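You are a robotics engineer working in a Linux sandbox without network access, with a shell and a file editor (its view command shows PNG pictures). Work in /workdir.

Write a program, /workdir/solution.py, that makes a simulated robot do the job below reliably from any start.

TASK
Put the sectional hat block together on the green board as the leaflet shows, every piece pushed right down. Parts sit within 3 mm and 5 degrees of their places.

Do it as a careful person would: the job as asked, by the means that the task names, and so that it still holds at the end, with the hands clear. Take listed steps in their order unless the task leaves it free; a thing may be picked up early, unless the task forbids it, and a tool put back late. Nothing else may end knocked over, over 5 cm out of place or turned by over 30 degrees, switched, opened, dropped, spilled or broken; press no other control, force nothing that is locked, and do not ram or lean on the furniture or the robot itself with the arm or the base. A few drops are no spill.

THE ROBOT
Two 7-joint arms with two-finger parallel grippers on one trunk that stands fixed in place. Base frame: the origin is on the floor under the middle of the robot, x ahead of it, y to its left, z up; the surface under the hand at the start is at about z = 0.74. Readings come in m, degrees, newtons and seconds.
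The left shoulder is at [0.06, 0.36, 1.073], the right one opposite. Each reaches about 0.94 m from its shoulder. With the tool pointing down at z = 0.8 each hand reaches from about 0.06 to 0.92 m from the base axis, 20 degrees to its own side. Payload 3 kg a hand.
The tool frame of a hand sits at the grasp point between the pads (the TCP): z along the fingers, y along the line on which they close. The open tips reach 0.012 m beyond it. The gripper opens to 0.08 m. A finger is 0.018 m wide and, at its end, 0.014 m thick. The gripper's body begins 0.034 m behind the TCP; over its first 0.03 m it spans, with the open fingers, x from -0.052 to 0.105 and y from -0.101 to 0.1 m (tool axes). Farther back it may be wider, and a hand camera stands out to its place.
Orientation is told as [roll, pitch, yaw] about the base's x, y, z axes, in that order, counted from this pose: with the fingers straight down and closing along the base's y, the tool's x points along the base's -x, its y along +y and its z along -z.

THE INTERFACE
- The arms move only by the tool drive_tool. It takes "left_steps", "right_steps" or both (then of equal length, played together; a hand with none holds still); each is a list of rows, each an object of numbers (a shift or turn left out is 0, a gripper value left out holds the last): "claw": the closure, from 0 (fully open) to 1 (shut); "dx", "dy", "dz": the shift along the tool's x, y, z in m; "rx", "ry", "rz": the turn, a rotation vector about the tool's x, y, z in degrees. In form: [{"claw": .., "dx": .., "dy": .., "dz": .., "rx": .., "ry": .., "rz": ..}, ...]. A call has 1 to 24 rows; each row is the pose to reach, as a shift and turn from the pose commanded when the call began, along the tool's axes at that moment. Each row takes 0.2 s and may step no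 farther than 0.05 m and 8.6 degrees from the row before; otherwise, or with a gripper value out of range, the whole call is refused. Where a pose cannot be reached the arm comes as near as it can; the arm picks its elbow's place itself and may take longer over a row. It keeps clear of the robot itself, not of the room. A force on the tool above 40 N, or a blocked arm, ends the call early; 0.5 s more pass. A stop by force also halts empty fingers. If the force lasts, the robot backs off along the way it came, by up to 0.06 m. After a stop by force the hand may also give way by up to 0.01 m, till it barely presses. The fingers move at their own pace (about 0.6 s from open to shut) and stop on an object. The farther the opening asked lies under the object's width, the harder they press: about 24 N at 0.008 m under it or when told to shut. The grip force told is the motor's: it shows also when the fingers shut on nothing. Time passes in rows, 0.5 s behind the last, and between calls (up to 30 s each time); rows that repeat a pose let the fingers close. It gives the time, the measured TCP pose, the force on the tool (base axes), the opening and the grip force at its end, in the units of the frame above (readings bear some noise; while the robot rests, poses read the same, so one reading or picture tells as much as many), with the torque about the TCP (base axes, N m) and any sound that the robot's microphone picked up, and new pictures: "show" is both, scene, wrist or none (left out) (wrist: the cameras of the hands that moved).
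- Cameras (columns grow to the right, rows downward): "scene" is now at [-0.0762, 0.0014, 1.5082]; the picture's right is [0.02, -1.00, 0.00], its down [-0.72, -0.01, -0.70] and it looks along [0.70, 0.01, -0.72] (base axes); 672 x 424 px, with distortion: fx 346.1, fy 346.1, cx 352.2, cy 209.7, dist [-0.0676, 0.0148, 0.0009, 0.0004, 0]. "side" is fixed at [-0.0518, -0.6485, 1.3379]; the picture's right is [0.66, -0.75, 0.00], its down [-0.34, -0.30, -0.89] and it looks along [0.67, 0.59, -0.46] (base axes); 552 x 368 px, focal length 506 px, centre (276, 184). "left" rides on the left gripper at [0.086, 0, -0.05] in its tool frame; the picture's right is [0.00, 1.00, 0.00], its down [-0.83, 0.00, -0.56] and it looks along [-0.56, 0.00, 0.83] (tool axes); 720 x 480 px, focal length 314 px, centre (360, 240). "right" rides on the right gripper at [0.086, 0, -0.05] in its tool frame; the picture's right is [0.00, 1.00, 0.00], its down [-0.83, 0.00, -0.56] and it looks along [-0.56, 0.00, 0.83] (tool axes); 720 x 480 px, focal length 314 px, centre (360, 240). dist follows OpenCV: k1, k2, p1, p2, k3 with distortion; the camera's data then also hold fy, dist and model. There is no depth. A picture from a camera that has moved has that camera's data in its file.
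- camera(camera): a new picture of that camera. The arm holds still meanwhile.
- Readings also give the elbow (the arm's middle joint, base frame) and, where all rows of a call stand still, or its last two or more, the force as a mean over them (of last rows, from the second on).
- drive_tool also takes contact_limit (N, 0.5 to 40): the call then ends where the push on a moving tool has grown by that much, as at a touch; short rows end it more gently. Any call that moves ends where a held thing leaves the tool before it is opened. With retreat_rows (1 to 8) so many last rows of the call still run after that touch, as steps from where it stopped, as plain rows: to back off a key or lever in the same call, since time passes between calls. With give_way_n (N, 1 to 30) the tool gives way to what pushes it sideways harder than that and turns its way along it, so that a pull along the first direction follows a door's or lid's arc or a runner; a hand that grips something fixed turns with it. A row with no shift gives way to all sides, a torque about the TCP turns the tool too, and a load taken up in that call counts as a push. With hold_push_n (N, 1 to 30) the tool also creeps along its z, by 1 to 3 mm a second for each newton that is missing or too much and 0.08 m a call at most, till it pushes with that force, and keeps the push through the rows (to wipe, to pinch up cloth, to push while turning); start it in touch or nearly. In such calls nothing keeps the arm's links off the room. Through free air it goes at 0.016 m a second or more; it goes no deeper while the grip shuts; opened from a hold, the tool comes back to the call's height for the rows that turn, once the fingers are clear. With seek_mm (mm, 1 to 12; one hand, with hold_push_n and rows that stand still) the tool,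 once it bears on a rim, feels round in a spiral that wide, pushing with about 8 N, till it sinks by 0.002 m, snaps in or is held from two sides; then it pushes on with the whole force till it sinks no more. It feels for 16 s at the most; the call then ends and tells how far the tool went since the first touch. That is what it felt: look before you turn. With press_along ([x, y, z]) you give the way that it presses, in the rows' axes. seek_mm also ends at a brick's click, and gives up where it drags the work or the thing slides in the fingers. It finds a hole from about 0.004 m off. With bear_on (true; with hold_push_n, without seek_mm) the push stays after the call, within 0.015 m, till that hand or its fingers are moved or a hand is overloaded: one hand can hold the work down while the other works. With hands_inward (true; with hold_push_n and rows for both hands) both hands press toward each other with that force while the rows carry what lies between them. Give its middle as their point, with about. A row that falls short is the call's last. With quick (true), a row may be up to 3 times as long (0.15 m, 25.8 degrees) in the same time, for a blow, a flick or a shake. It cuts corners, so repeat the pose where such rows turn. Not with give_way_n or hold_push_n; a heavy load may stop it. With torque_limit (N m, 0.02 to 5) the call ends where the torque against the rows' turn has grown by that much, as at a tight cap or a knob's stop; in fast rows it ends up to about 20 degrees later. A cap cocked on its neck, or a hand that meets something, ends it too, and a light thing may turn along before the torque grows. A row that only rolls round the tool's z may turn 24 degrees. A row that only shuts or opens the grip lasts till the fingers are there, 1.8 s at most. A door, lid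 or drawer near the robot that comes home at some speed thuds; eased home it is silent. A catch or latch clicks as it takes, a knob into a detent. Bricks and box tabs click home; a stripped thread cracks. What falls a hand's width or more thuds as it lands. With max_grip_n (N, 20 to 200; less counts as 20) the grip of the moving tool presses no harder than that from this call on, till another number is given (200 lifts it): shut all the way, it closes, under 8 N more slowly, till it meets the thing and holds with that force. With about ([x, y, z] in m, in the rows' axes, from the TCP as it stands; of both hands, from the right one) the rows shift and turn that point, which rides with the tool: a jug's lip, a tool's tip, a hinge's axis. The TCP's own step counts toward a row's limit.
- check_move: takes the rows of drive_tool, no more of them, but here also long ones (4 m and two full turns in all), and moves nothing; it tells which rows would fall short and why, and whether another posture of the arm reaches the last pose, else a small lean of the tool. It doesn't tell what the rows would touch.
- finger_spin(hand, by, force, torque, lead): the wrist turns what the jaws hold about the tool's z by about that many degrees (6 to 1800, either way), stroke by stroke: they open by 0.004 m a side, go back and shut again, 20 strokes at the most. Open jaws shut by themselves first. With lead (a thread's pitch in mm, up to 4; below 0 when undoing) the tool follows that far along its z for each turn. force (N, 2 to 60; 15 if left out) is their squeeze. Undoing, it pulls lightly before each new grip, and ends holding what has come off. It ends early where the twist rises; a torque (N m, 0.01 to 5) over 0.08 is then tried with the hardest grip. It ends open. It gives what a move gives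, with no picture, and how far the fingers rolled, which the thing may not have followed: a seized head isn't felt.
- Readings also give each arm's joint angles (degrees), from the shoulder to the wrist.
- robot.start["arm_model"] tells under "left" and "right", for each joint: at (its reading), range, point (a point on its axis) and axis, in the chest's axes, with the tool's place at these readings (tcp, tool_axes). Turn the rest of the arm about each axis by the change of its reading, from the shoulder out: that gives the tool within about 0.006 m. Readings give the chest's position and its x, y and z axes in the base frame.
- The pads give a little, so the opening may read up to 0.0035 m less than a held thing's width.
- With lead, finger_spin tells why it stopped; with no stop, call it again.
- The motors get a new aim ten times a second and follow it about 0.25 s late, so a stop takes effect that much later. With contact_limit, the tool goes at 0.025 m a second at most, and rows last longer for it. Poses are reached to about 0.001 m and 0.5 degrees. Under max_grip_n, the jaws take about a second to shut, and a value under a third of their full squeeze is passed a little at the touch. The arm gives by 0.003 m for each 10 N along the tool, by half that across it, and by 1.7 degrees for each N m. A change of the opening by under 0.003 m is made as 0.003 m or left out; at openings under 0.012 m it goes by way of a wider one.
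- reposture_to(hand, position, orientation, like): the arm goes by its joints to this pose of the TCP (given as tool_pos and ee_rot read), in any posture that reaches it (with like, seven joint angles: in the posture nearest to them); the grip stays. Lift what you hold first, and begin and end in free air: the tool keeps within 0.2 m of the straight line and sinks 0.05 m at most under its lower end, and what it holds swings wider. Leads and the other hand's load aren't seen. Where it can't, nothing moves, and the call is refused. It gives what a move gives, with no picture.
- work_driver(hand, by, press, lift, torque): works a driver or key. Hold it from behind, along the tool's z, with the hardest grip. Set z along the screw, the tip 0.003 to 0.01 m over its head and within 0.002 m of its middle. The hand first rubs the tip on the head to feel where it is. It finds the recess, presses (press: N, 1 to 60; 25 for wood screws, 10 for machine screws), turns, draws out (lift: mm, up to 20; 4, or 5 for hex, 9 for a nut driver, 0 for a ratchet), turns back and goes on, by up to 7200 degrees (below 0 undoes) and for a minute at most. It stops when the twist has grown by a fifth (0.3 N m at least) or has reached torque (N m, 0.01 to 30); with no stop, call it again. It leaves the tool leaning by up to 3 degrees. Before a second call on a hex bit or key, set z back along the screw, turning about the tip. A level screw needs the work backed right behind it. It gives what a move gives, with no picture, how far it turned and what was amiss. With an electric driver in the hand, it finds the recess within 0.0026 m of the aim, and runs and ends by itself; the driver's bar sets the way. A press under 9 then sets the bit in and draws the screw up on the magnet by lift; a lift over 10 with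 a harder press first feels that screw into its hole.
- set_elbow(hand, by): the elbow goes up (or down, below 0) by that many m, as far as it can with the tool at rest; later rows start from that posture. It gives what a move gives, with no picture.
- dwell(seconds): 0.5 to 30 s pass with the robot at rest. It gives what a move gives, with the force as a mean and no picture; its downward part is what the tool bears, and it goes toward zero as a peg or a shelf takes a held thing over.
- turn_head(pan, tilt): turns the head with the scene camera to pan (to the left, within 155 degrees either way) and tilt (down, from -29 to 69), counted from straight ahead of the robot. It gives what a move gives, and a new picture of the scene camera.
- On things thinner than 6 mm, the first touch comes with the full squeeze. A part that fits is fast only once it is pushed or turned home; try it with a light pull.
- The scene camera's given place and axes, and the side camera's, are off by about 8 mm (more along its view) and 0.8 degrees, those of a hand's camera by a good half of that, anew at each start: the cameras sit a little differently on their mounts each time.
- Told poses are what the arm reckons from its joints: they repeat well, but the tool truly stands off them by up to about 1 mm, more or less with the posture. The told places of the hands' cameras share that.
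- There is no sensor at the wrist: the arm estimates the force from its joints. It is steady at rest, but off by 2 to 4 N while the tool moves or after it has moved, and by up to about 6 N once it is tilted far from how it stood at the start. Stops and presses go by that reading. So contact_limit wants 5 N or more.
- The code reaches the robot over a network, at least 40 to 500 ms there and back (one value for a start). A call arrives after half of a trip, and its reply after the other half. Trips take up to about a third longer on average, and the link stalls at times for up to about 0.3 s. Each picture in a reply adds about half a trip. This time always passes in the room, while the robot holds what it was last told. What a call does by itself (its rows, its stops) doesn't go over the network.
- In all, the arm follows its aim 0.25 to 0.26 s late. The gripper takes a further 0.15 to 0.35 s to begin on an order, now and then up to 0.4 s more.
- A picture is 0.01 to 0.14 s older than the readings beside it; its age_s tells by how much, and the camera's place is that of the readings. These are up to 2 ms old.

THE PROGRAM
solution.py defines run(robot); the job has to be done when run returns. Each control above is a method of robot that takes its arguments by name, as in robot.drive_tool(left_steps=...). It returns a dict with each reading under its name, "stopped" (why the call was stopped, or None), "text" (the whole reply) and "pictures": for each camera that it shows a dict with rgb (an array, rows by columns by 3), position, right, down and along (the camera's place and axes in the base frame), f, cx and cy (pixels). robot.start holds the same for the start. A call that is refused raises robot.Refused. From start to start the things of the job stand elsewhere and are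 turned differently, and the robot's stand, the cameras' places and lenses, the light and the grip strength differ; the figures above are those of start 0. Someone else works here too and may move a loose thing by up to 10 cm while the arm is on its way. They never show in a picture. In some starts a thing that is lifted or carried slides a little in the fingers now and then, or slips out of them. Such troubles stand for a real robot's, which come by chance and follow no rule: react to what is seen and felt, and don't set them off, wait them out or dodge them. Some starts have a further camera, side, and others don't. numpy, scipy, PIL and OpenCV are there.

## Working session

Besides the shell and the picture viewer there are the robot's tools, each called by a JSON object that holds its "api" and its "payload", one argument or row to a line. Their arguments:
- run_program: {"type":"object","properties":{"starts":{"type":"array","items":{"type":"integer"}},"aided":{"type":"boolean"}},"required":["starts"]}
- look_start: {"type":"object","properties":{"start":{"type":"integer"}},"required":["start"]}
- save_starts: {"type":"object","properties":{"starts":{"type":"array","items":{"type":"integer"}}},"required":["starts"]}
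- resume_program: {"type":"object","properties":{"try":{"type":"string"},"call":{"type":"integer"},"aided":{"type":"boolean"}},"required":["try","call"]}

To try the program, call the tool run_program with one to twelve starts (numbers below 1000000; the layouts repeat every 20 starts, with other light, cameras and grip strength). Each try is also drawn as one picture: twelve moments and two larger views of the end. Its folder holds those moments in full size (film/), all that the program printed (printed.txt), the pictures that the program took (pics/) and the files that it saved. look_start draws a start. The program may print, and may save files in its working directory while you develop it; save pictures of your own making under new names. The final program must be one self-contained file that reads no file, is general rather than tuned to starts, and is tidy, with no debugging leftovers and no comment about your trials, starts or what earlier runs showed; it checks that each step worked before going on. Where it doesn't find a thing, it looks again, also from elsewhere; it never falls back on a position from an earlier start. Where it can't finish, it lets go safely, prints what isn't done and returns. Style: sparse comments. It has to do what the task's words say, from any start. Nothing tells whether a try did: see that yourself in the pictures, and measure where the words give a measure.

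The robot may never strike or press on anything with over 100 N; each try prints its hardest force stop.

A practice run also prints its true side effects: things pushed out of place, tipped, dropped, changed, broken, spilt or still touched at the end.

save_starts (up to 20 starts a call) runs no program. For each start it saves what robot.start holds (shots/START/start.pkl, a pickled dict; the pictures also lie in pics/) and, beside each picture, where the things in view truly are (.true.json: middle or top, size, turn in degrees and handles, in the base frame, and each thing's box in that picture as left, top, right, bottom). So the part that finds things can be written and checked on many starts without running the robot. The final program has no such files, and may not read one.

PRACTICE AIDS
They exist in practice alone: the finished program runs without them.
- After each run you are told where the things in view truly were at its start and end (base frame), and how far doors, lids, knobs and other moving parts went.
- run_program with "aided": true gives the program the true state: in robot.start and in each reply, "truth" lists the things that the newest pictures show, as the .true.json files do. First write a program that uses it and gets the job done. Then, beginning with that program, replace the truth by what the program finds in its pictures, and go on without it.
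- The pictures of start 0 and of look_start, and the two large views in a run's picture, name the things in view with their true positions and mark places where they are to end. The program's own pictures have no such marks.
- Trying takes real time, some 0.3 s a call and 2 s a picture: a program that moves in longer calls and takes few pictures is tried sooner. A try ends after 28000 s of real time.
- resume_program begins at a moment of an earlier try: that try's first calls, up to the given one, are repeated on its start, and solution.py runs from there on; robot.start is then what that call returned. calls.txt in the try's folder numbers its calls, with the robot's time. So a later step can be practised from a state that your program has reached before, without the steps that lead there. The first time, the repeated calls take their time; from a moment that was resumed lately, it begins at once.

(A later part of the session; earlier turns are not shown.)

```bash
cd /workdir; python3 -c "
import json,glob,pickle
for s in range(20):
    th={}
    for f in sorted(glob.glob(f'shots/{s}/pics/*.true.json')):
        for t in json.load(open(f))['things']:
            th[(t['name'],tuple(t['centre']))]=t
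    st=pickle.load(open(f'shots/{s}/start.pkl','rb'))
    print('---',s,st['left_tool_pos'],st['right_tool_pos'],st['head pan, tilt'],st['pictures']['scene']['position'],list(st['pictures']))
    for k in sorted(th):
        t=th[k]; print('  ',t['name'],t['centre'],t['size'],t['yaw'],t['foot_top_z'])
"; python3 -c "
import cv2,scipy,numpy,PIL;print(cv2.__version__,scipy.__version__,numpy.__version__,PIL.__version__)
import matplotlib"
```

```text
--- 0 [0.6619, 0.2008, 1.0862] [0.4637, -0.3406, 1.0145] [0.9, 46.0] [-7.6200e-02  1.4000e-03  1.5082e+00] ['scene', 'right', 'left', 'side']
   crown end piece [0.602, -0.195, 0.777] [0.058, 0.139, 0.075] -95.0 [0.74, 0.815]
   crown end piece [0.628, -0.292, 0.777] [0.058, 0.139, 0.075] -81.0 [0.74, 0.815]
   crown side piece [0.723, -0.164, 0.777] [0.046, 0.054, 0.075] -88.0 [0.74, 0.815]
   crown side piece [0.769, -0.34, 0.777] [0.046, 0.054, 0.075] -111.0 [0.74, 0.815]
   crown wedge [0.656, -0.471, 0.777] [0.046, 0.048, 0.075] 7.0 [0.74, 0.815]
   leaflet [0.938, 0.209, 0.873] [0.42, 0.193, 0.265] -89.0 [0.74, 1.005]
   long brim piece [0.616, 0.214, 0.752] [0.183, 0.062, 0.024] -2.0 [0.74, 0.764]
   long brim piece [0.69, 0.38, 0.752] [0.183, 0.062, 0.024] 0.0 [0.74, 0.764]
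   short brim piece [0.69, 0.3, 0.752] [0.066, 0.163, 0.024] 90.0 [0.74, 0.764]
   short brim piece [0.713, 0.47, 0.752] [0.066, 0.163, 0.024] 95.0 [0.74, 0.764]
   sizing slip [0.64, -0.398, 0.782] [0.006, 0.143, 0.075] -90.0 [0.745, 0.82]
   sizing slip [0.64, -0.362, 0.782] [0.006, 0.143, 0.075] -90.0 [0.745, 0.82]
   slip holder [0.64, -0.38, 0.751] [0.062, 0.09, 0.022] -90.0 [0.74, 0.762]
--- 1 [0.4828, 0.0436, 0.9911] [0.4514, -0.2885, 1.0925] [-0.6, 50.1] [-8.040e-02 -9.000e-04  1.502e+00] ['scene', 'right', 'left', 'side']
   crown end piece [0.52, -0.329, 0.777] [0.058, 0.139, 0.075] -104.0 [0.74, 0.815]
   crown end piece [0.543, -0.234, 0.777] [0.058, 0.139, 0.075] -88.0 [0.74, 0.815]
   crown side piece [0.62, -0.514, 0.777] [0.046, 0.054, 0.075] 73.0 [0.74, 0.815]
   crown side piece [0.66, -0.253, 0.777] [0.046, 0.054, 0.075] 83.0 [0.74, 0.815]
   crown wedge [0.655, -0.348, 0.777] [0.046, 0.048, 0.075] -108.0 [0.74, 0.815]
   leaflet [0.832, 0.18, 0.873] [0.42, 0.193, 0.265] -89.0 [0.74, 1.005]
   long brim piece [0.574, 0.333, 0.752] [0.183, 0.062, 0.024] 1.0 [0.74, 0.764]
   long brim piece [0.59, 0.17, 0.752] [0.183, 0.062, 0.024] 0.0 [0.74, 0.764]
   short brim piece [0.59, 0.25, 0.752] [0.066, 0.163, 0.024] 90.0 [0.74, 0.764]
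   short brim piece [0.621, 0.436, 0.752] [0.066, 0.163, 0.024] 86.0 [0.74, 0.764]
   sizing slip [0.521, -0.413, 0.782] [0.006, 0.143, 0.075] -87.0 [0.745, 0.82]
   sizing slip [0.522, -0.449, 0.782] [0.006, 0.143, 0.075] -87.0 [0.745, 0.82]
   slip holder [0.522, -0.43, 0.751] [0.062, 0.09, 0.022] -87.0 [0.74, 0.762]
--- 2 [0.4811, 0.0653, 1.0317] [0.2505, -0.7342, 1.0369] [-9.3, 45.1] [-0.0766 -0.0143  1.5095] ['scene', 'right', 'left', 'side']
   crown end piece [0.559, -0.337, 0.777] [0.058, 0.139, 0.075] -91.0 [0.74, 0.815]
   crown end piece [0.584, -0.433, 0.777] [0.058, 0.139, 0.075] -77.0 [0.74, 0.815]
   crown side piece [0.695, -0.323, 0.777] [0.046, 0.054, 0.075] -86.0 [0.74, 0.815]
   crown side piece [0.717, -0.595, 0.777] [0.046, 0.054, 0.075] -153.0 [0.74, 0.815]
   crown wedge [0.702, -0.425, 0.777] [0.046, 0.048, 0.075] -100.0 [0.74, 0.815]
   leaflet [0.883, 0.085, 0.873] [0.42, 0.193, 0.265] -90.0 [0.74, 1.005]
   long brim piece [0.632, 0.058, 0.752] [0.183, 0.062, 0.024] 0.0 [0.74, 0.764]
   long brim piece [0.643, 0.232, 0.752] [0.183, 0.062, 0.024] 2.0 [0.74, 0.764]
   short brim piece [0.613, 0.324, 0.752] [0.066, 0.163, 0.024] 84.0 [0.74, 0.764]
   short brim piece [0.685, 0.138, 0.752] [0.066, 0.163, 0.024] 90.0 [0.74, 0.764]
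   sizing slip [0.582, -0.569, 0.782] [0.006, 0.143, 0.075] -111.0 [0.745, 0.82]
   sizing slip [0.594, -0.535, 0.782] [0.006, 0.143, 0.075] -111.0 [0.745, 0.82]
--- 3 [0.6569, 0.2123, 1.0614] [0.4838, -0.2349, 1.0307] [0.5, 47.3] [-7.7500e-02  7.0000e-04  1.5061e+00] ['scene', 'right', 'left', 'side']
   crown end piece [0.6, -0.159, 0.777] [0.058, 0.139, 0.075] 129.0 [0.74, 0.815]
   crown end piece [0.621, -0.289, 0.777] [0.058, 0.139, 0.075] -80.0 [0.74, 0.815]
   crown side piece [0.75, -0.198, 0.777] [0.046, 0.054, 0.075] -85.0 [0.74, 0.815]
   crown side piece [0.755, -0.279, 0.777] [0.046, 0.054, 0.075] 30.0 [0.74, 0.815]
   crown wedge [0.766, -0.42, 0.777] [0.046, 0.048, 0.075] 93.0 [0.74, 0.815]
   leaflet [0.925, 0.208, 0.873] [0.42, 0.193, 0.265] -85.0 [0.74, 1.005]
   long brim piece [0.69, 0.22, 0.752] [0.183, 0.062, 0.024] 0.0 [0.74, 0.764]
   long brim piece [0.69, 0.38, 0.752] [0.183, 0.062, 0.024] 0.0 [0.74, 0.764]
   short brim piece [0.673, 0.469, 0.752] [0.066, 0.163, 0.024] 94.0 [0.74, 0.764]
   short brim piece [0.69, 0.3, 0.752] [0.066, 0.163, 0.024] 90.0 [0.74, 0.764]
   sizing slip [0.52, -0.385, 0.782] [0.006, 0.143, 0.075] -67.0 [0.745, 0.82]
   sizing slip [0.534, -0.418, 0.782] [0.006, 0.143, 0.075] -67.0 [0.745, 0.82]
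   slip holder [0.527, -0.401, 0.751] [0.062, 0.09, 0.022] -67.0 [0.74, 0.762]
--- 4 [0.483, 0.0477, 0.9906] [0.4503, -0.332, 1.0543] [-2.1, 49.2] [-0.0795 -0.0031  1.5033] ['scene', 'right', 'left', 'side']
   crown end piece [0.515, -0.246, 0.777] [0.058, 0.139, 0.075] -92.0 [0.74, 0.815]
   crown end piece [0.524, -0.329, 0.777] [0.058, 0.139, 0.075] -96.0 [0.74, 0.815]
   crown side piece [0.662, -0.228, 0.777] [0.046, 0.054, 0.075] -105.0 [0.74, 0.815]
   crown side piece [0.671, -0.445, 0.777] [0.046, 0.054, 0.075] -91.0 [0.74, 0.815]
   crown wedge [0.662, -0.365, 0.777] [0.046, 0.048, 0.075] 16.0 [0.74, 0.815]
   leaflet [0.826, -0.32, 0.873] [0.42, 0.193, 0.265] 90.0 [0.74, 1.005]
   leaflet [0.835, 0.17, 0.873] [0.42, 0.193, 0.265] -86.0 [0.74, 1.005]
   long brim piece [0.586, 0.342, 0.752] [0.183, 0.062, 0.024] 2.0 [0.74, 0.764]
   long brim piece [0.609, 0.163, 0.752] [0.183, 0.062, 0.024] 0.0 [0.74, 0.764]
   short brim piece [0.59, 0.25, 0.752] [0.066, 0.163, 0.024] 90.0 [0.74, 0.764]
   short brim piece [0.621, 0.431, 0.752] [0.066, 0.163, 0.024] 87.0 [0.74, 0.764]
   sizing slip [0.527, -0.47, 0.782] [0.006, 0.143, 0.075] -114.0 [0.745, 0.82]
   sizing slip [0.542, -0.437, 0.782] [0.006, 0.143, 0.075] -114.0 [0.745, 0.82]
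   slip holder [0.534, -0.454, 0.751] [0.062, 0.09, 0.022] -114.0 [0.74, 0.762]
--- 5 [0.5265, 0.0146, 1.0136] [0.4707, -0.4528, 1.0623] [-7.1, 48.1] [-0.079  -0.0106  1.5049] ['scene', 'right', 'left', 'side']
   crown end piece [0.523, -0.281, 0.777] [0.058, 0.139, 0.075] -105.0 [0.74, 0.815]
   crown end piece [0.54, -0.395, 0.777] [0.058, 0.139, 0.075] -87.0 [0.74, 0.815]
   crown side piece [0.677, -0.476, 0.777] [0.046, 0.054, 0.075] -76.0 [0.74, 0.815]
   crown side piece [0.681, -0.281, 0.777] [0.046, 0.054, 0.075] -89.0 [0.74, 0.815]
   crown wedge [0.672, -0.378, 0.777] [0.046, 0.048, 0.075] -178.0 [0.74, 0.815]
   leaflet [0.826, -0.37, 0.873] [0.42, 0.193, 0.265] 90.0 [0.74, 1.005]
   leaflet [0.831, 0.107, 0.873] [0.42, 0.193, 0.265] -89.0 [0.74, 1.005]
   long brim piece [0.59, 0.28, 0.752] [0.183, 0.062, 0.024] 0.0 [0.74, 0.764]
   long brim piece [0.612, 0.115, 0.752] [0.183, 0.062, 0.024] 0.0 [0.74, 0.764]
   short brim piece [0.518, 0.371, 0.752] [0.066, 0.163, 0.024] 90.0 [0.74, 0.764]
   short brim piece [0.59, 0.2, 0.752] [0.066, 0.163, 0.024] 90.0 [0.74, 0.764]
   sizing slip [0.52, -0.544, 0.782] [0.006, 0.143, 0.075] -104.0 [0.745, 0.82]
   sizing slip [0.528, -0.509, 0.782] [0.006, 0.143, 0.075] -104.0 [0.745, 0.82]
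   slip holder [0.524, -0.526, 0.751] [0.062, 0.09, 0.022] -104.0 [0.74, 0.762]
--- 6 [0.5558, 0.1304, 1.0297] [0.543, -0.3141, 1.0875] [6.1, 49.8] [-0.0805  0.0089  1.5025] ['scene', 'right', 'left', 'side']
   crown end piece [0.5, -0.237, 0.777] [0.058, 0.139, 0.075] -77.0 [0.74, 0.815]
   crown end piece [0.61, -0.143, 0.777] [0.058, 0.139, 0.075] -94.0 [0.74, 0.815]
   crown side piece [0.642, -0.263, 0.777] [0.046, 0.054, 0.075] -100.0 [0.74, 0.815]
   crown side piece [0.732, -0.151, 0.777] [0.046, 0.054, 0.075] -39.0 [0.74, 0.815]
   crown wedge [0.618, -0.427, 0.777] [0.046, 0.048, 0.075] -172.0 [0.74, 0.815]
   leaflet [0.876, -0.22, 0.873] [0.42, 0.193, 0.265] 90.0 [0.74, 1.005]
   leaflet [0.881, 0.278, 0.873] [0.42, 0.193, 0.265] -86.0 [0.74, 1.005]
   long brim piece [0.64, 0.27, 0.752] [0.183, 0.062, 0.024] 0.0 [0.74, 0.764]
   long brim piece [0.651, 0.465, 0.752] [0.183, 0.062, 0.024] 10.0 [0.74, 0.764]
   short brim piece [0.449, 0.44, 0.752] [0.066, 0.163, 0.024] -94.0 [0.74, 0.764]
   short brim piece [0.64, 0.35, 0.752] [0.066, 0.163, 0.024] 90.0 [0.74, 0.764]
   sizing slip [0.563, -0.359, 0.782] [0.006, 0.143, 0.075] -95.0 [0.745, 0.82]
   sizing slip [0.566, -0.324, 0.782] [0.006, 0.143, 0.075] -95.0 [0.745, 0.82]
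   slip holder [0.565, -0.342, 0.751] [0.062, 0.09, 0.022] -95.0 [0.74, 0.762]
--- 7 [0.5698, 0.1875, 1.0835] [0.5416, -0.264, 1.0018] [2.3, 47.1] [-0.0774  0.0035  1.5064] ['scene', 'right', 'left', 'side']
   crown end piece [0.554, -0.147, 0.777] [0.058, 0.139, 0.075] 64.0 [0.74, 0.815]
   crown end piece [0.66, -0.261, 0.777] [0.058, 0.139, 0.075] -93.0 [0.74, 0.815]
   crown side piece [0.736, -0.164, 0.777] [0.046, 0.054, 0.075] -96.0 [0.74, 0.815]
   crown side piece [0.746, -0.395, 0.777] [0.046, 0.054, 0.075] 11.0 [0.74, 0.815]
   crown wedge [0.783, -0.242, 0.777] [0.046, 0.048, 0.075] -90.0 [0.74, 0.815]
   leaflet [0.926, -0.27, 0.873] [0.42, 0.193, 0.265] 90.0 [0.74, 1.005]
   leaflet [0.933, 0.189, 0.873] [0.42, 0.193, 0.265] -86.0 [0.74, 1.005]
   long brim piece [0.678, 0.215, 0.752] [0.183, 0.062, 0.024] -2.0 [0.74, 0.764]
   long brim piece [0.69, 0.38, 0.752] [0.183, 0.062, 0.024] 0.0 [0.74, 0.764]
   short brim piece [0.646, 0.481, 0.752] [0.066, 0.163, 0.024] 105.0 [0.74, 0.764]
   short brim piece [0.69, 0.3, 0.752] [0.066, 0.163, 0.024] 90.0 [0.74, 0.764]
   sizing slip [0.591, -0.374, 0.782] [0.006, 0.143, 0.075] -61.0 [0.745, 0.82]
   sizing slip [0.608, -0.405, 0.782] [0.006, 0.143, 0.075] -61.0 [0.745, 0.82]
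   slip holder [0.599, -0.39, 0.751] [0.062, 0.09, 0.022] -61.0 [0.74, 0.762]
--- 8 [0.5288, 0.1093, 1.0368] [0.4842, -0.3099, 1.0728] [5.2, 51.0] [-0.0817  0.0075  1.5006] ['scene', 'right', 'left', 'side']
   crown end piece [0.557, -0.186, 0.777] [0.058, 0.139, 0.075] 116.0 [0.74, 0.815]
   crown end piece [0.558, -0.289, 0.777] [0.058, 0.139, 0.075] -89.0 [0.74, 0.815]
   crown side piece [0.63, -0.39, 0.777] [0.046, 0.054, 0.075] -142.0 [0.74, 0.815]
   crown side piece [0.68, -0.204, 0.777] [0.046, 0.054, 0.075] -101.0 [0.74, 0.815]
   crown wedge [0.68, -0.301, 0.777] [0.046, 0.048, 0.075] -96.0 [0.74, 0.815]
   leaflet [0.826, -0.27, 0.873] [0.42, 0.193, 0.265] 90.0 [0.74, 1.005]
   leaflet [0.848, 0.184, 0.873] [0.42, 0.193, 0.265] -90.0 [0.74, 1.005]
   long brim piece [0.572, 0.394, 0.752] [0.183, 0.062, 0.024] 2.0 [0.74, 0.764]
   long brim piece [0.577, 0.219, 0.752] [0.183, 0.062, 0.024] 1.0 [0.74, 0.764]
   short brim piece [0.49, 0.489, 0.752] [0.066, 0.163, 0.024] 83.0 [0.74, 0.764]
   short brim piece [0.59, 0.3, 0.752] [0.066, 0.163, 0.024] 90.0 [0.74, 0.764]
   sizing slip [0.486, -0.424, 0.782] [0.006, 0.143, 0.075] -90.0 [0.745, 0.82]
   sizing slip [0.486, -0.388, 0.782] [0.006, 0.143, 0.075] -90.0 [0.745, 0.82]
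   slip holder [0.486, -0.406, 0.751] [0.062, 0.09, 0.022] -90.0 [0.74, 0.762]
--- 9 [0.5323, 0.201, 1.0027] [0.4865, -0.2045, 1.0918] [6.5, 47.2] [-0.078   0.0099  1.5063] ['scene', 'right', 'left', 'side']
   crown end piece [0.615, -0.236, 0.777] [0.058, 0.139, 0.075] -77.0 [0.74, 0.815]
   crown end piece [0.643, -0.126, 0.777] [0.058, 0.139, 0.075] -94.0 [0.74, 0.815]
   crown side piece [0.761, -0.286, 0.777] [0.046, 0.054, 0.075] -92.0 [0.74, 0.815]
   crown side piece [0.762, -0.12, 0.777] [0.046, 0.054, 0.075] -80.0 [0.74, 0.815]
   crown wedge [0.749, -0.207, 0.777] [0.046, 0.048, 0.075] 24.0 [0.74, 0.815]
   leaflet [0.938, 0.269, 0.873] [0.42, 0.193, 0.265] -86.0 [0.74, 1.005]
   long brim piece [0.657, 0.263, 0.752] [0.183, 0.062, 0.024] 174.0 [0.74, 0.764]
   long brim piece [0.69, 0.43, 0.752] [0.183, 0.062, 0.024] 0.0 [0.74, 0.764]
   short brim piece [0.635, 0.523, 0.752] [0.066, 0.163, 0.024] 96.0 [0.74, 0.764]
   short brim piece [0.69, 0.35, 0.752] [0.066, 0.163, 0.024] 90.0 [0.74, 0.764]
   sizing slip [0.655, -0.362, 0.782] [0.006, 0.143, 0.075] -66.0 [0.745, 0.82]
   sizing slip [0.669, -0.394, 0.782] [0.006, 0.143, 0.075] -66.0 [0.745, 0.82]
   slip holder [0.662, -0.378, 0.751] [0.062, 0.09, 0.022] -66.0 [0.74, 0.762]
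--- 10 [0.4082, 0.0437, 1.0536] [0.4815, -0.4271, 1.0235] [-12.4, 48.1] [-0.0803 -0.0184  1.5049] ['scene', 'right', 'left', 'side']
   crown end piece [0.533, -0.335, 0.777] [0.058, 0.139, 0.075] -80.0 [0.74, 0.815]
   crown end piece [0.629, -0.427, 0.777] [0.058, 0.139, 0.075] -86.0 [0.74, 0.815]
   crown side piece [0.68, -0.507, 0.777] [0.046, 0.054, 0.075] -69.0 [0.74, 0.815]
   crown side piece [0.719, -0.349, 0.777] [0.046, 0.054, 0.075] -103.0 [0.74, 0.815]
   crown wedge [0.716, -0.596, 0.777] [0.046, 0.048, 0.075] 87.0 [0.74, 0.815]
   long brim piece [0.609, 0.243, 0.752] [0.183, 0.062, 0.024] 2.0 [0.74, 0.764]
   long brim piece [0.648, 0.064, 0.752] [0.183, 0.062, 0.024] 1.0 [0.74, 0.764]
   short brim piece [0.586, 0.334, 0.752] [0.066, 0.163, 0.024] -88.0 [0.74, 0.764]
   short brim piece [0.64, 0.15, 0.752] [0.066, 0.163, 0.024] 90.0 [0.74, 0.764]
   sizing slip [0.502, -0.526, 0.782] [0.006, 0.143, 0.075] -68.0 [0.745, 0.82]
   sizing slip [0.515, -0.559, 0.782] [0.006, 0.143, 0.075] -68.0 [0.745, 0.82]
   slip holder [0.509, -0.542, 0.751] [0.062, 0.09, 0.022] -68.0 [0.74, 0.762]
--- 11 [0.482, 0.0566, 1.019] [0.5555, -0.381, 1.0715] [-3.2, 47.5] [-0.0778 -0.0047  1.5058] ['scene', 'right', 'left', 'side']
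   crown end piece [0.498, -0.334, 0.777] [0.058, 0.139, 0.075] 86.0 [0.74, 0.815]
   crown end piece [0.642, -0.231, 0.777] [0.058, 0.139, 0.075] -86.0 [0.74, 0.815]
   crown side piece [0.708, -0.338, 0.777] [0.046, 0.054, 0.075] -155.0 [0.74, 0.815]
   crown side piece [0.777, -0.264, 0.777] [0.046, 0.054, 0.075] -93.0 [0.74, 0.815]
   crown wedge [0.655, -0.521, 0.777] [0.046, 0.048, 0.075] 146.0 [0.74, 0.815]
   long brim piece [0.69, 0.17, 0.752] [0.183, 0.062, 0.024] 0.0 [0.74, 0.764]
   long brim piece [0.69, 0.33, 0.752] [0.183, 0.062, 0.024] 0.0 [0.74, 0.764]
   short brim piece [0.631, 0.414, 0.752] [0.066, 0.163, 0.024] 91.0 [0.74, 0.764]
   short brim piece [0.69, 0.25, 0.752] [0.066, 0.163, 0.024] 90.0 [0.74, 0.764]
   sizing slip [0.621, -0.417, 0.782] [0.006, 0.143, 0.075] -82.0 [0.745, 0.82]
   sizing slip [0.626, -0.452, 0.782] [0.006, 0.143, 0.075] -82.0 [0.745, 0.82]
   slip holder [0.624, -0.434, 0.751] [0.062, 0.09, 0.022] -82.0 [0.74, 0.762]
--- 12 [0.5044, 0.1525, 1.0261] [0.5178, -0.2291, 1.0596] [4.4, 45.8] [-0.0762  0.0068  1.5085] ['scene', 'right', 'left', 'side']
   crown end piece [0.587, -0.281, 0.777] [0.058, 0.139, 0.075] -92.0 [0.74, 0.815]
   crown end piece [0.616, -0.178, 0.777] [0.058, 0.139, 0.075] -98.0 [0.74, 0.815]
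   crown side piece [0.759, -0.332, 0.777] [0.046, 0.054, 0.075] -64.0 [0.74, 0.815]
   crown side piece [0.766, -0.197, 0.777] [0.046, 0.054, 0.075] -120.0 [0.74, 0.815]
   crown wedge [0.774, -0.417, 0.777] [0.046, 0.048, 0.075] 118.0 [0.74, 0.815]
   long brim piece [0.675, 0.386, 0.752] [0.183, 0.062, 0.024] -4.0 [0.74, 0.764]
   long brim piece [0.727, 0.216, 0.752] [0.183, 0.062, 0.024] 0.0 [0.74, 0.764]
   short brim piece [0.69, 0.3, 0.752] [0.066, 0.163, 0.024] 90.0 [0.74, 0.764]
   short brim piece [0.731, 0.49, 0.752] [0.066, 0.163, 0.024] 94.0 [0.74, 0.764]
   sizing slip [0.622, -0.356, 0.782] [0.006, 0.143, 0.075] -73.0 [0.745, 0.82]
   sizing slip [0.632, -0.391, 0.782] [0.006, 0.143, 0.075] -73.0 [0.745, 0.82]
   slip holder [0.627, -0.373, 0.751] [0.062, 0.09, 0.022] -73.0 [0.74, 0.762]
--- 13 [0.6393, 0.1702, 1.0479] [0.4712, -0.2968, 1.0351] [3.3, 45.0] [-0.0754  0.0052  1.5096] ['scene', 'right', 'left', 'side']
   crown end piece [0.61, -0.18, 0.777] [0.058, 0.139, 0.075] -89.0 [0.74, 0.815]
   crown end piece [0.625, -0.263, 0.777] [0.058, 0.139, 0.075] 85.0 [0.74, 0.815]
   crown side piece [0.771, -0.182, 0.777] [0.046, 0.054, 0.075] -59.0 [0.74, 0.815]
   crown side piece [0.782, -0.423, 0.777] [0.046, 0.054, 0.075] -15.0 [0.74, 0.815]
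   crown wedge [0.775, -0.275, 0.777] [0.046, 0.048, 0.075] 26.0 [0.74, 0.815]
   leaflet [0.936, 0.214, 0.873] [0.42, 0.193, 0.265] -88.0 [0.74, 1.005]
   long brim piece [0.647, 0.214, 0.752] [0.183, 0.062, 0.024] 4.0 [0.74, 0.764]
   long brim piece [0.69, 0.38, 0.752] [0.183, 0.062, 0.024] 0.0 [0.74, 0.764]
   short brim piece [0.651, 0.478, 0.752] [0.066, 0.163, 0.024] 81.0 [0.74, 0.764]
   short brim piece [0.69, 0.3, 0.752] [0.066, 0.163, 0.024] 90.0 [0.74, 0.764]
   sizing slip [0.644, -0.408, 0.782] [0.006, 0.143, 0.075] -117.0 [0.745, 0.82]
   sizing slip [0.66, -0.376, 0.782] [0.006, 0.143, 0.075] -117.0 [0.745, 0.82]
   slip holder [0.652, -0.392, 0.751] [0.062, 0.09, 0.022] -117.0 [0.74, 0.762]
--- 14 [0.4813, 0.0603, 0.9992] [0.5033, -0.4608, 1.0771] [-5.4, 50.0] [-0.0807 -0.008   1.502 ] ['scene', 'right', 'left', 'side']
   crown end piece [0.52, -0.401, 0.777] [0.058, 0.139, 0.075] -91.0 [0.74, 0.815]
   crown end piece [0.538, -0.292, 0.777] [0.058, 0.139, 0.075] -98.0 [0.74, 0.815]
   crown side piece [0.588, -0.472, 0.777] [0.046, 0.054, 0.075] -92.0 [0.74, 0.815]
   crown side piece [0.662, -0.263, 0.777] [0.046, 0.054, 0.075] -88.0 [0.74, 0.815]
   crown wedge [0.644, -0.396, 0.777] [0.046, 0.048, 0.075] 36.0 [0.74, 0.815]
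   leaflet [0.826, -0.37, 0.873] [0.42, 0.193, 0.265] 90.0 [0.74, 1.005]
   leaflet [0.847, 0.079, 0.873] [0.42, 0.193, 0.265] -91.0 [0.74, 1.005]
   long brim piece [0.571, 0.11, 0.752] [0.183, 0.062, 0.024] 0.0 [0.74, 0.764]
   long brim piece [0.59, 0.28, 0.752] [0.183, 0.062, 0.024] 0.0 [0.74, 0.764]
   short brim piece [0.553, 0.381, 0.752] [0.066, 0.163, 0.024] -83.0 [0.74, 0.764]
   short brim piece [0.59, 0.2, 0.752] [0.066, 0.163, 0.024] 90.0 [0.74, 0.764]
   sizing slip [0.428, -0.518, 0.782] [0.006, 0.143, 0.075] -101.0 [0.745, 0.82]
   sizing slip [0.435, -0.483, 0.782] [0.006, 0.143, 0.075] -101.0 [0.745, 0.82]
   slip holder [0.431, -0.501, 0.751] [0.062, 0.09, 0.022] -101.0 [0.74, 0.762]
--- 15 [0.6532, 0.1727, 1.0163] [0.5336, -0.3536, 1.0823] [-0.9, 46.0] [-7.6200e-02 -1.4000e-03  1.5081e+00] ['scene', 'right', 'left', 'side']
   crown end piece [0.639, -0.178, 0.777] [0.058, 0.139, 0.075] -111.0 [0.74, 0.815]
   crown end piece [0.64, -0.287, 0.777] [0.058, 0.139, 0.075] -91.0 [0.74, 0.815]
   crown side piece [0.789, -0.176, 0.777] [0.046, 0.054, 0.075] -71.0 [0.74, 0.815]
   crown side piece [0.825, -0.355, 0.777] [0.046, 0.054, 0.075] -90.0 [0.74, 0.815]
   crown wedge [0.757, -0.287, 0.777] [0.046, 0.048, 0.075] -73.0 [0.74, 0.815]
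   leaflet [0.991, 0.217, 0.873] [0.42, 0.193, 0.265] -93.0 [0.74, 1.005]
   long brim piece [0.733, 0.213, 0.752] [0.183, 0.062, 0.024] -2.0 [0.74, 0.764]
   long brim piece [0.74, 0.38, 0.752] [0.183, 0.062, 0.024] 0.0 [0.74, 0.764]
   short brim piece [0.637, 0.478, 0.752] [0.066, 0.163, 0.024] 81.0 [0.74, 0.764]
   short brim piece [0.74, 0.3, 0.752] [0.066, 0.163, 0.024] 90.0 [0.74, 0.764]
   sizing slip [0.715, -0.402, 0.782] [0.006, 0.143, 0.075] -67.0 [0.745, 0.82]
   sizing slip [0.729, -0.435, 0.782] [0.006, 0.143, 0.075] -67.0 [0.745, 0.82]
   slip holder [0.722, -0.418, 0.751] [0.062, 0.09, 0.022] -67.0 [0.74, 0.762]
--- 16 [0.4786, 0.0754, 0.9955] [0.5156, -0.4275, 1.0367] [-6.0, 48.5] [-0.0792 -0.0089  1.5043] ['scene', 'right', 'left', 'side']
   crown end piece [0.491, -0.292, 0.777] [0.058, 0.139, 0.075] -97.0 [0.74, 0.815]
   crown end piece [0.522, -0.382, 0.777] [0.058, 0.139, 0.075] -90.0 [0.74, 0.815]
   crown side piece [0.607, -0.496, 0.777] [0.046, 0.054, 0.075] -110.0 [0.74, 0.815]
   crown side piece [0.672, -0.328, 0.777] [0.046, 0.054, 0.075] -110.0 [0.74, 0.815]
   crown wedge [0.433, -0.553, 0.777] [0.046, 0.048, 0.075] 3.0 [0.74, 0.815]
   leaflet [0.826, -0.37, 0.873] [0.42, 0.193, 0.265] 90.0 [0.74, 1.005]
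   leaflet [0.826, 0.122, 0.873] [0.42, 0.193, 0.265] -88.0 [0.74, 1.005]
   long brim piece [0.594, 0.296, 0.752] [0.183, 0.062, 0.024] 3.0 [0.74, 0.764]
   long brim piece [0.604, 0.111, 0.752] [0.183, 0.062, 0.024] 1.0 [0.74, 0.764]
   short brim piece [0.59, 0.2, 0.752] [0.066, 0.163, 0.024] 90.0 [0.74, 0.764]
   short brim piece [0.63, 0.389, 0.752] [0.066, 0.163, 0.024] 87.0 [0.74, 0.764]
   sizing slip [0.461, -0.442, 0.782] [0.006, 0.143, 0.075] -88.0 [0.745, 0.82]
   sizing slip [0.462, -0.478, 0.782] [0.006, 0.143, 0.075] -88.0 [0.745, 0.82]
   slip holder [0.462, -0.46, 0.751] [0.062, 0.09, 0.022] -88.0 [0.74, 0.762]
--- 17 [0.4062, 0.0585, 1.0561] [0.5269, -0.3885, 1.0575] [-5.1, 44.1] [-0.0748 -0.008   1.5111] ['scene', 'right', 'left', 'side']
   crown end piece [0.597, -0.239, 0.777] [0.058, 0.139, 0.075] -99.0 [0.74, 0.815]
   crown end piece [0.624, -0.337, 0.777] [0.058, 0.139, 0.075] -99.0 [0.74, 0.815]
   crown side piece [0.724, -0.246, 0.777] [0.046, 0.054, 0.075] -73.0 [0.74, 0.815]
   crown side piece [0.768, -0.398, 0.777] [0.046, 0.054, 0.075] -87.0 [0.74, 0.815]
   crown wedge [0.505, -0.486, 0.777] [0.046, 0.048, 0.075] 72.0 [0.74, 0.815]
   long brim piece [0.686, 0.167, 0.752] [0.183, 0.062, 0.024] 2.0 [0.74, 0.764]
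   long brim piece [0.69, 0.33, 0.752] [0.183, 0.062, 0.024] 0.0 [0.74, 0.764]
   short brim piece [0.668, 0.425, 0.752] [0.066, 0.163, 0.024] 81.0 [0.74, 0.764]
   short brim piece [0.69, 0.25, 0.752] [0.066, 0.163, 0.024] 90.0 [0.74, 0.764]
   sizing slip [0.64, -0.448, 0.782] [0.006, 0.143, 0.075] -90.0 [0.745, 0.82]
   sizing slip [0.64, -0.412, 0.782] [0.006, 0.143, 0.075] -90.0 [0.745, 0.82]
   slip holder [0.64, -0.43, 0.751] [0.062, 0.09, 0.022] -90.0 [0.74, 0.762]
--- 18 [0.6048, 0.1104, 1.0527] [0.5401, -0.379, 1.0637] [3.8, 48.4] [-0.0787  0.0056  1.5045] ['scene', 'right', 'left', 'side']
   crown end piece [0.567, -0.187, 0.777] [0.058, 0.139, 0.075] -77.0 [0.74, 0.815]
   crown end piece [0.578, -0.296, 0.777] [0.058, 0.139, 0.075] -85.0 [0.74, 0.815]
   crown side piece [0.704, -0.228, 0.777] [0.046, 0.054, 0.075] -68.0 [0.74, 0.815]
   crown side piece [0.716, -0.331, 0.777] [0.046, 0.054, 0.075] -177.0 [0.74, 0.815]
   crown wedge [0.714, -0.442, 0.777] [0.046, 0.048, 0.075] -118.0 [0.74, 0.815]
   leaflet [0.876, -0.27, 0.873] [0.42, 0.193, 0.265] 90.0 [0.74, 1.005]
   leaflet [0.887, 0.214, 0.873] [0.42, 0.193, 0.265] -87.0 [0.74, 1.005]
   long brim piece [0.568, 0.397, 0.752] [0.183, 0.062, 0.024] 1.0 [0.74, 0.764]
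   long brim piece [0.612, 0.213, 0.752] [0.183, 0.062, 0.024] -1.0 [0.74, 0.764]
   short brim piece [0.602, 0.485, 0.752] [0.066, 0.163, 0.024] 90.0 [0.74, 0.764]
   short brim piece [0.64, 0.3, 0.752] [0.066, 0.163, 0.024] 90.0 [0.74, 0.764]
   sizing slip [0.527, -0.394, 0.782] [0.006, 0.143, 0.075] -62.0 [0.745, 0.82]
   sizing slip [0.544, -0.426, 0.782] [0.006, 0.143, 0.075] -62.0 [0.745, 0.82]
   slip holder [0.536, -0.41, 0.751] [0.062, 0.09, 0.022] -62.0 [0.74, 0.762]
--- 19 [0.5402, 0.025, 1.0446] [0.4309, -0.3734, 1.0295] [-0.4, 49.0] [-7.9300e-02 -6.0000e-04  1.5036e+00] ['scene', 'right', 'left', 'side']
   crown end piece [0.52, -0.275, 0.777] [0.058, 0.139, 0.075] -103.0 [0.74, 0.815]
   crown end piece [0.571, -0.384, 0.777] [0.058, 0.139, 0.075] -100.0 [0.74, 0.815]
   crown side piece [0.665, -0.576, 0.777] [0.046, 0.054, 0.075] -76.0 [0.74, 0.815]
   crown side piece [0.694, -0.338, 0.777] [0.046, 0.054, 0.075] -96.0 [0.74, 0.815]
   crown wedge [0.792, -0.325, 0.777] [0.046, 0.048, 0.075] 93.0 [0.74, 0.815]
   long brim piece [0.69, 0.28, 0.752] [0.183, 0.062, 0.024] 0.0 [0.74, 0.764]
   long brim piece [0.698, 0.113, 0.752] [0.183, 0.062, 0.024] -1.0 [0.74, 0.764]
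   short brim piece [0.592, 0.382, 0.752] [0.066, 0.163, 0.024] 103.0 [0.74, 0.764]
   short brim piece [0.69, 0.2, 0.752] [0.066, 0.163, 0.024] 90.0 [0.74, 0.764]
   sizing slip [0.615, -0.468, 0.782] [0.006, 0.143, 0.075] -82.0 [0.745, 0.82]
   sizing slip [0.62, -0.504, 0.782] [0.006, 0.143, 0.075] -82.0 [0.745, 0.82]
   slip holder [0.618, -0.486, 0.751] [0.062, 0.09, 0.022] -82.0 [0.74, 0.762]
4.12.0 1.16.1 2.3.5 12.3.0Traceback (most recent call last):
  File "<string>", line 3, in <module>
    import matplotlib
ModuleNotFoundError: No module named 'matplotlib'
```

```bash
cd /workdir; mkdir -p tmp; python3 -c "
import pickle,cv2,numpy as np
for j in range(2):
  ims=[]
  for s in range(10*j,10*j+10):
    st=pickle.load(open(f'shots/{s}/start.pkl','rb'))
    im=st['pictures']['scene']['rgb'][40:340,:,::-1].copy()
    cv2.putText(im,str(s),(5,30),0,1,(0,255,255),2)
    ims.append(im)
  cv2.imwrite(f'tmp/m{j}.png',np.vstack([np.hstack(ims[i:i+2]) for i in range(0,10,2)]))
"
```

```text
(no output)
```

View /workdir/tmp/m0.png

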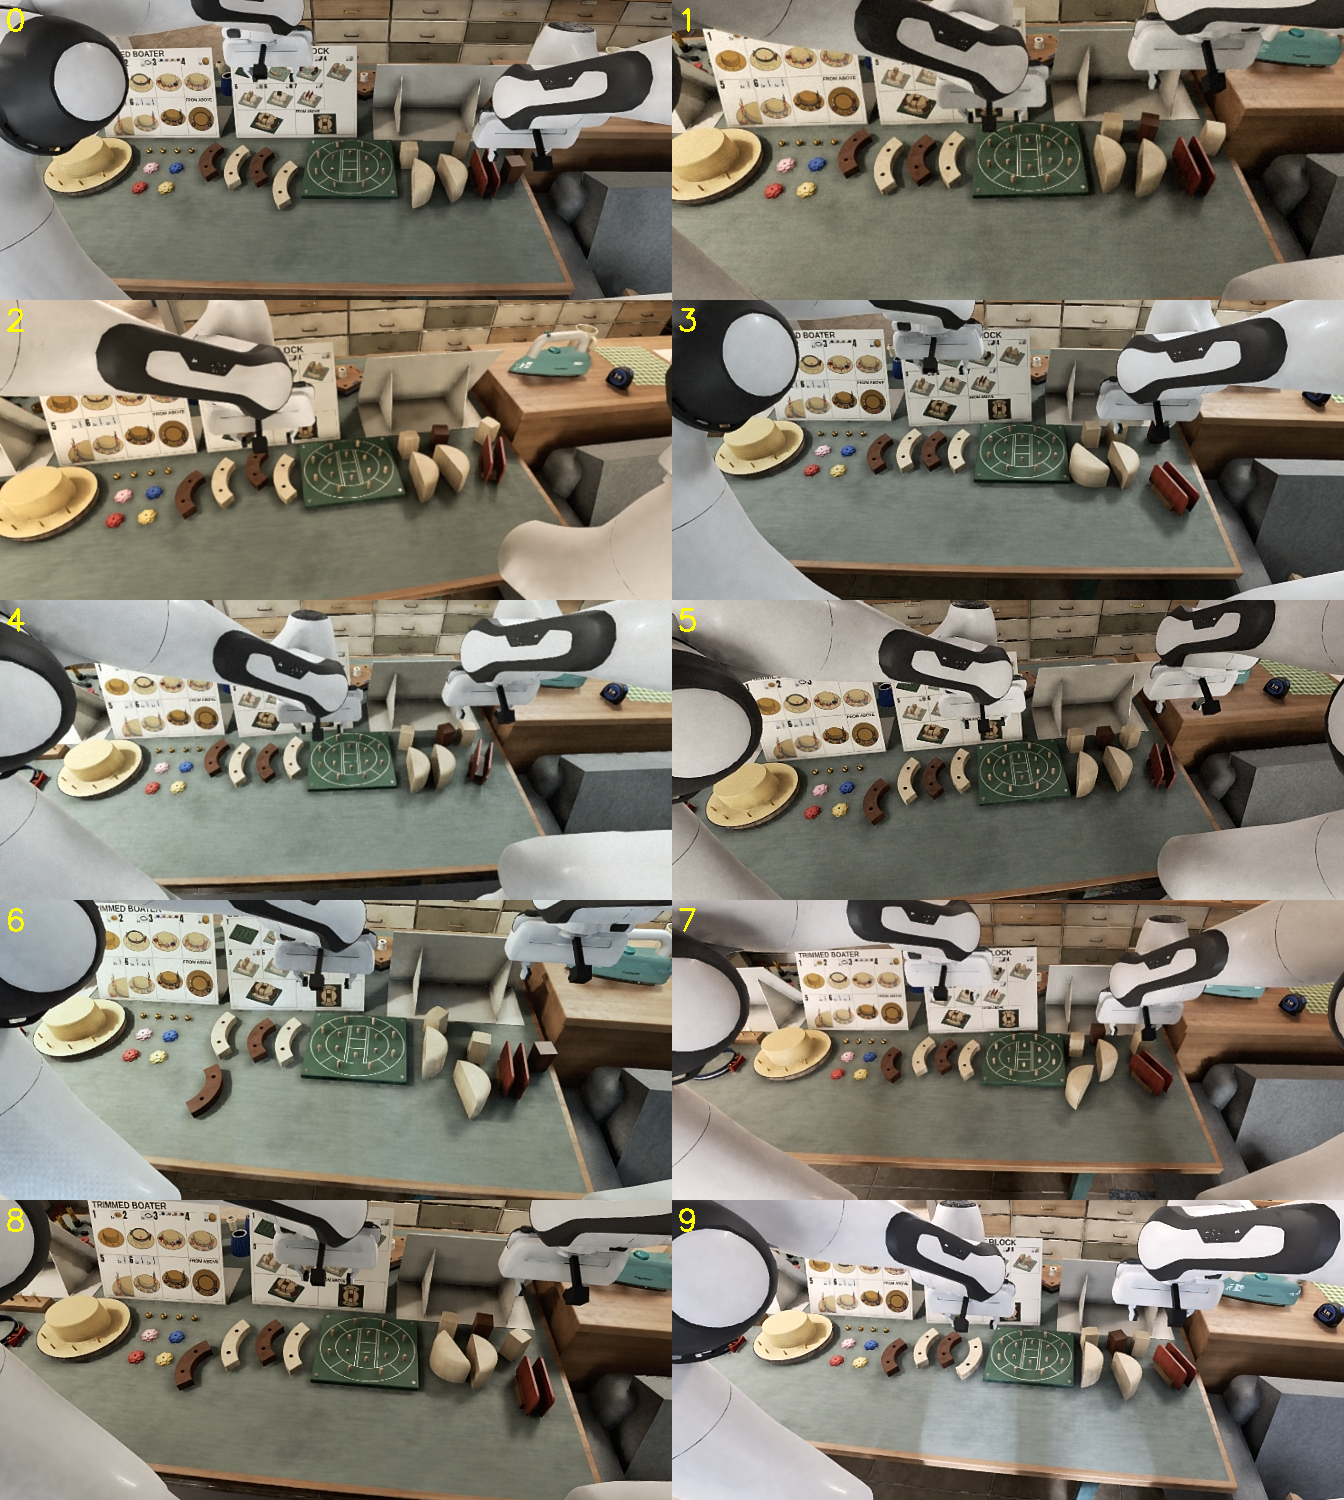

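View /workdir/tmp/m1.png

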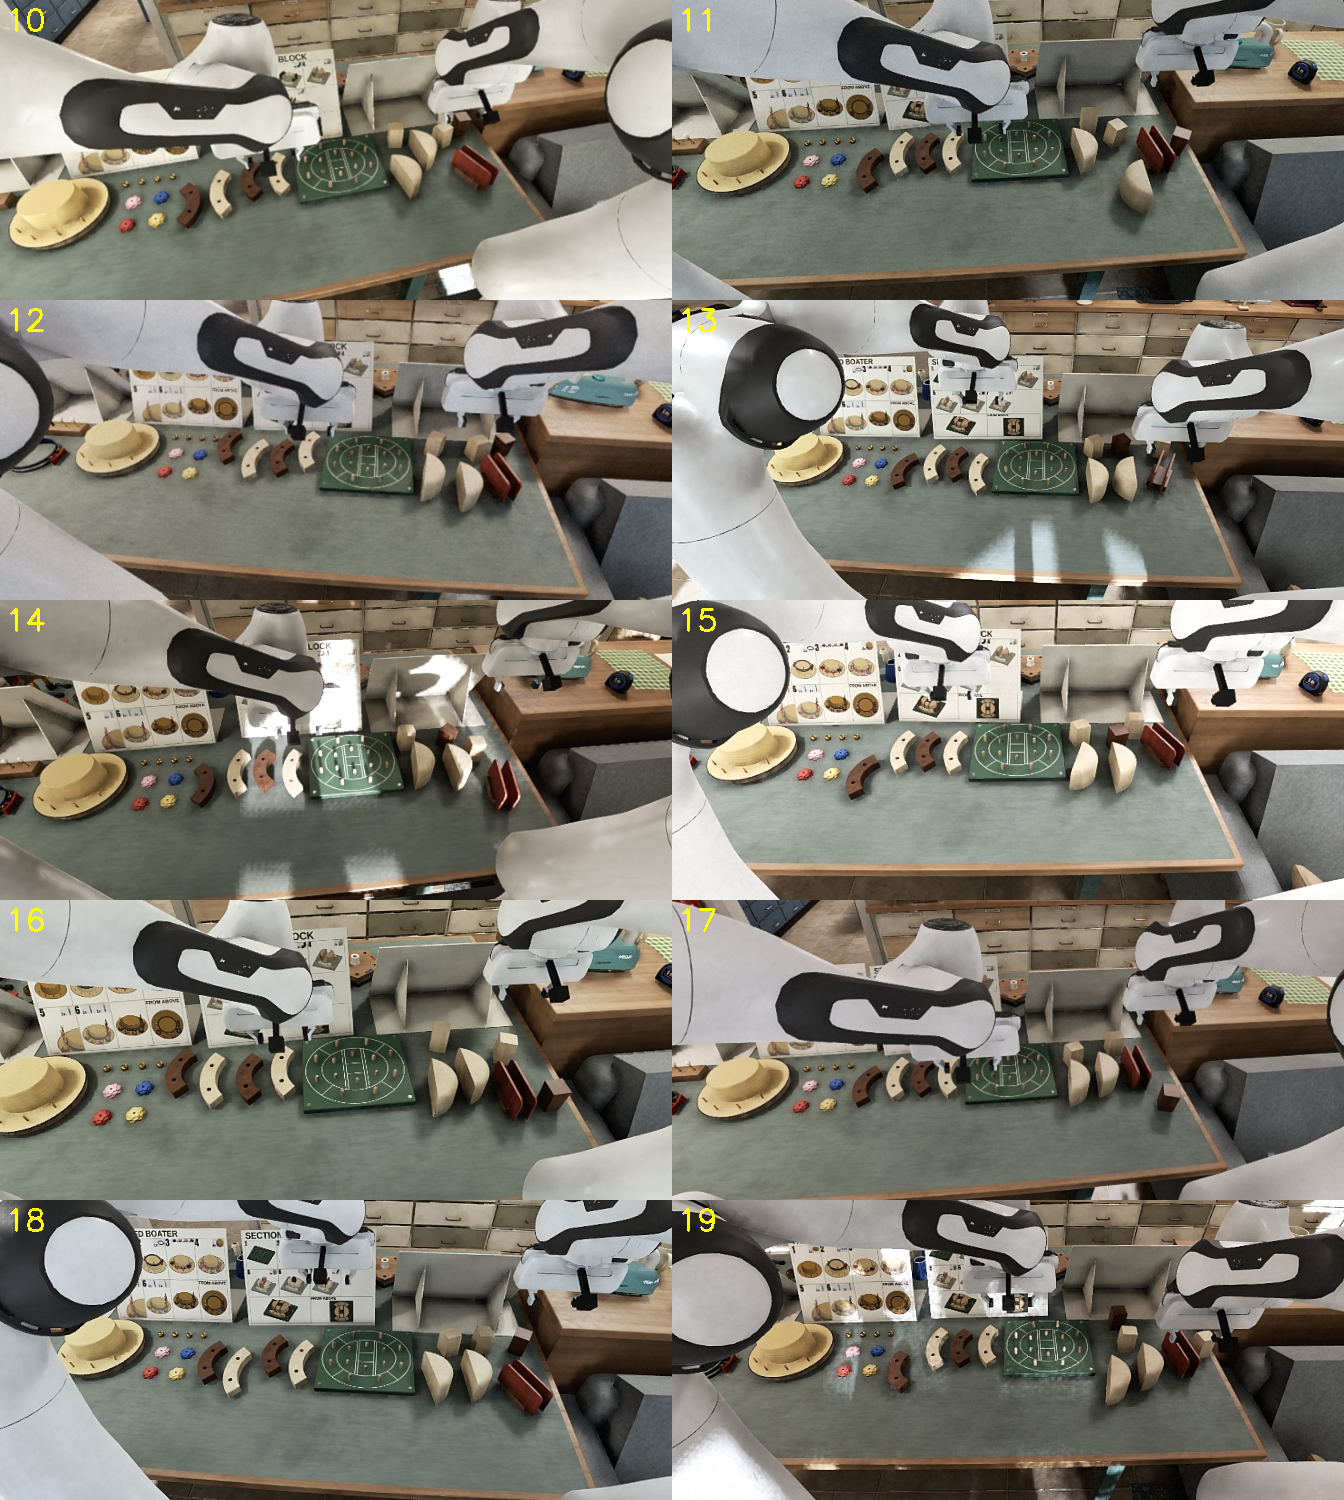

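```bash
cd /workdir; cat > explib.py <<'EOF'
import numpy as np, cv2, pickle, time
from scipy.spatial.transform import Rotation as Rot
R0=np.diag([-1.,1,-1])
def ori(roll=0,pitch=0,yaw=0): return Rot.from_euler('xyz',[roll,pitch,yaw],degrees=True).as_matrix()@R0
class B:
    def __init__(s,robot):
        s.r=robot; s.last=robot.start; s.n=0; s.shots=[]
    def pose(s,h): return np.array(s.last[h+'_tool_pos']),ori(*s.last[h+'_ee_rot'])
    def move(s,h,p,R=None,claw=None,step=0.04,rstep=8,hold=0,**kw):
        p0,Ra=s.pose(h)
        if R is None: R=Ra
        d=Ra.T@(np.array(p)-p0); rv=Rot.from_matrix(Ra.T@R).as_rotvec(degrees=True)
        n=max(1,int(np.ceil(max(np.linalg.norm(d)/step,np.linalg.norm(rv)/rstep))))
        if n+hold>24:
            s.move(h,(p0+np.array(p))/2,Ra@Rot.from_rotvec(rv/2,degrees=True).as_matrix(),claw,step,rstep,**kw)
            return s.move(h,p,R,claw,step,rstep,hold,**kw)
        rows=[]
        for i in list(range(1,n+1))+[n]*hold:
            t=i/n
            row=dict(zip(['dx','dy','dz','rx','ry','rz'],map(float,np.r_[d*t,rv*t])))
            if claw is not None: row['claw']=claw
            rows.append(row)
        s.last=s.r.drive_tool(**{h+'_steps':rows},**kw)
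        p1,R1=s.pose(h)
        print(h,'->',np.round(p,4),'err',np.round((p1-p)*1000,1),np.round(Rot.from_matrix(R1@R.T).as_rotvec(degrees=True),2),'F',s.last[h+'_force'],'open',s.last[h+'_opening'],s.last['stopped'],'t',s.last['time_s'])
        return s.last
    def shot(s,cam,tag=''):
        r=s.r.camera(camera=cam)
        pic=r['pictures'][cam]
        d=dict(pic); d['tag']=tag; d['cam']=cam
        d['state']={k:v for k,v in (r if 'left_tool_pos' in r else s.last).items() if k!='pictures'}
        s.shots.append(d)
        return d
    def save(s): pickle.dump(s.shots,open('shots.pkl','wb'))
EOF
cat explib.py > solution.py; cat >> solution.py <<'EOF'
def run(robot):
    b=B(robot)
    b.move('left',[0.62,0.21,1.06],ori(0,-20,0)); print(b.last['text']); b.shot('left'); 
    r=robot.camera(camera='scene'); print(r.keys()); print(r['text'])
    b.move('left',[0.74,0.21,0.98],ori(0,-35,0)); b.shot('left')
    for y in (0.31,0.21,0.11):
        b.move('left',[0.82,y,0.97],ori(0,-35,0)); b.shot('left')
    for y in (0.11,0.21,0.31):
        b.move('left',[0.80,y,0.90],ori(0,-35,0)); b.shot('left')
    b.move('left',[0.69,0.3,0.92],ori(0,0,0)); b.shot('left')
    b.move('left',[0.69,0.3,0.90],ori(0,25,0)); b.shot('left')
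    b.move('left',[0.66,0.05,0.90],ori(0,25,0)); b.shot('left')
    b.move('left',[0.64,0.05,0.86],ori(0,0,0)); b.shot('left')
    b.move('left',[0.58,0.05,0.82],ori(0,-10,0)); b.shot('left')
    b.move('left',[0.5,0.35,1.0],ori(0,0,0)); b.shot('left')
    b.move('right',[0.62,-0.3,0.98],ori(0,15,0)); b.shot('right')
    b.move('right',[0.62,-0.2,0.92],ori(0,15,0)); b.shot('right')
    b.move('right',[0.62,-0.4,0.92],ori(0,15,0)); b.shot('right')
    b.move('right',[0.5,-0.4,0.86],ori(0,-15,0)); b.shot('right')
    b.move('right',[0.5,-0.2,0.86],ori(0,-15,0)); b.shot('right')
    b.move('right',[0.6,-0.25,0.95],ori(0,0,0))
    b.move('right',[0.65,-0.45,0.92],ori(0,0,70)); b.shot('right')
    b.shot('scene'); b.shot('side')
    b.save()
EOF
```

```text
(no output)
```

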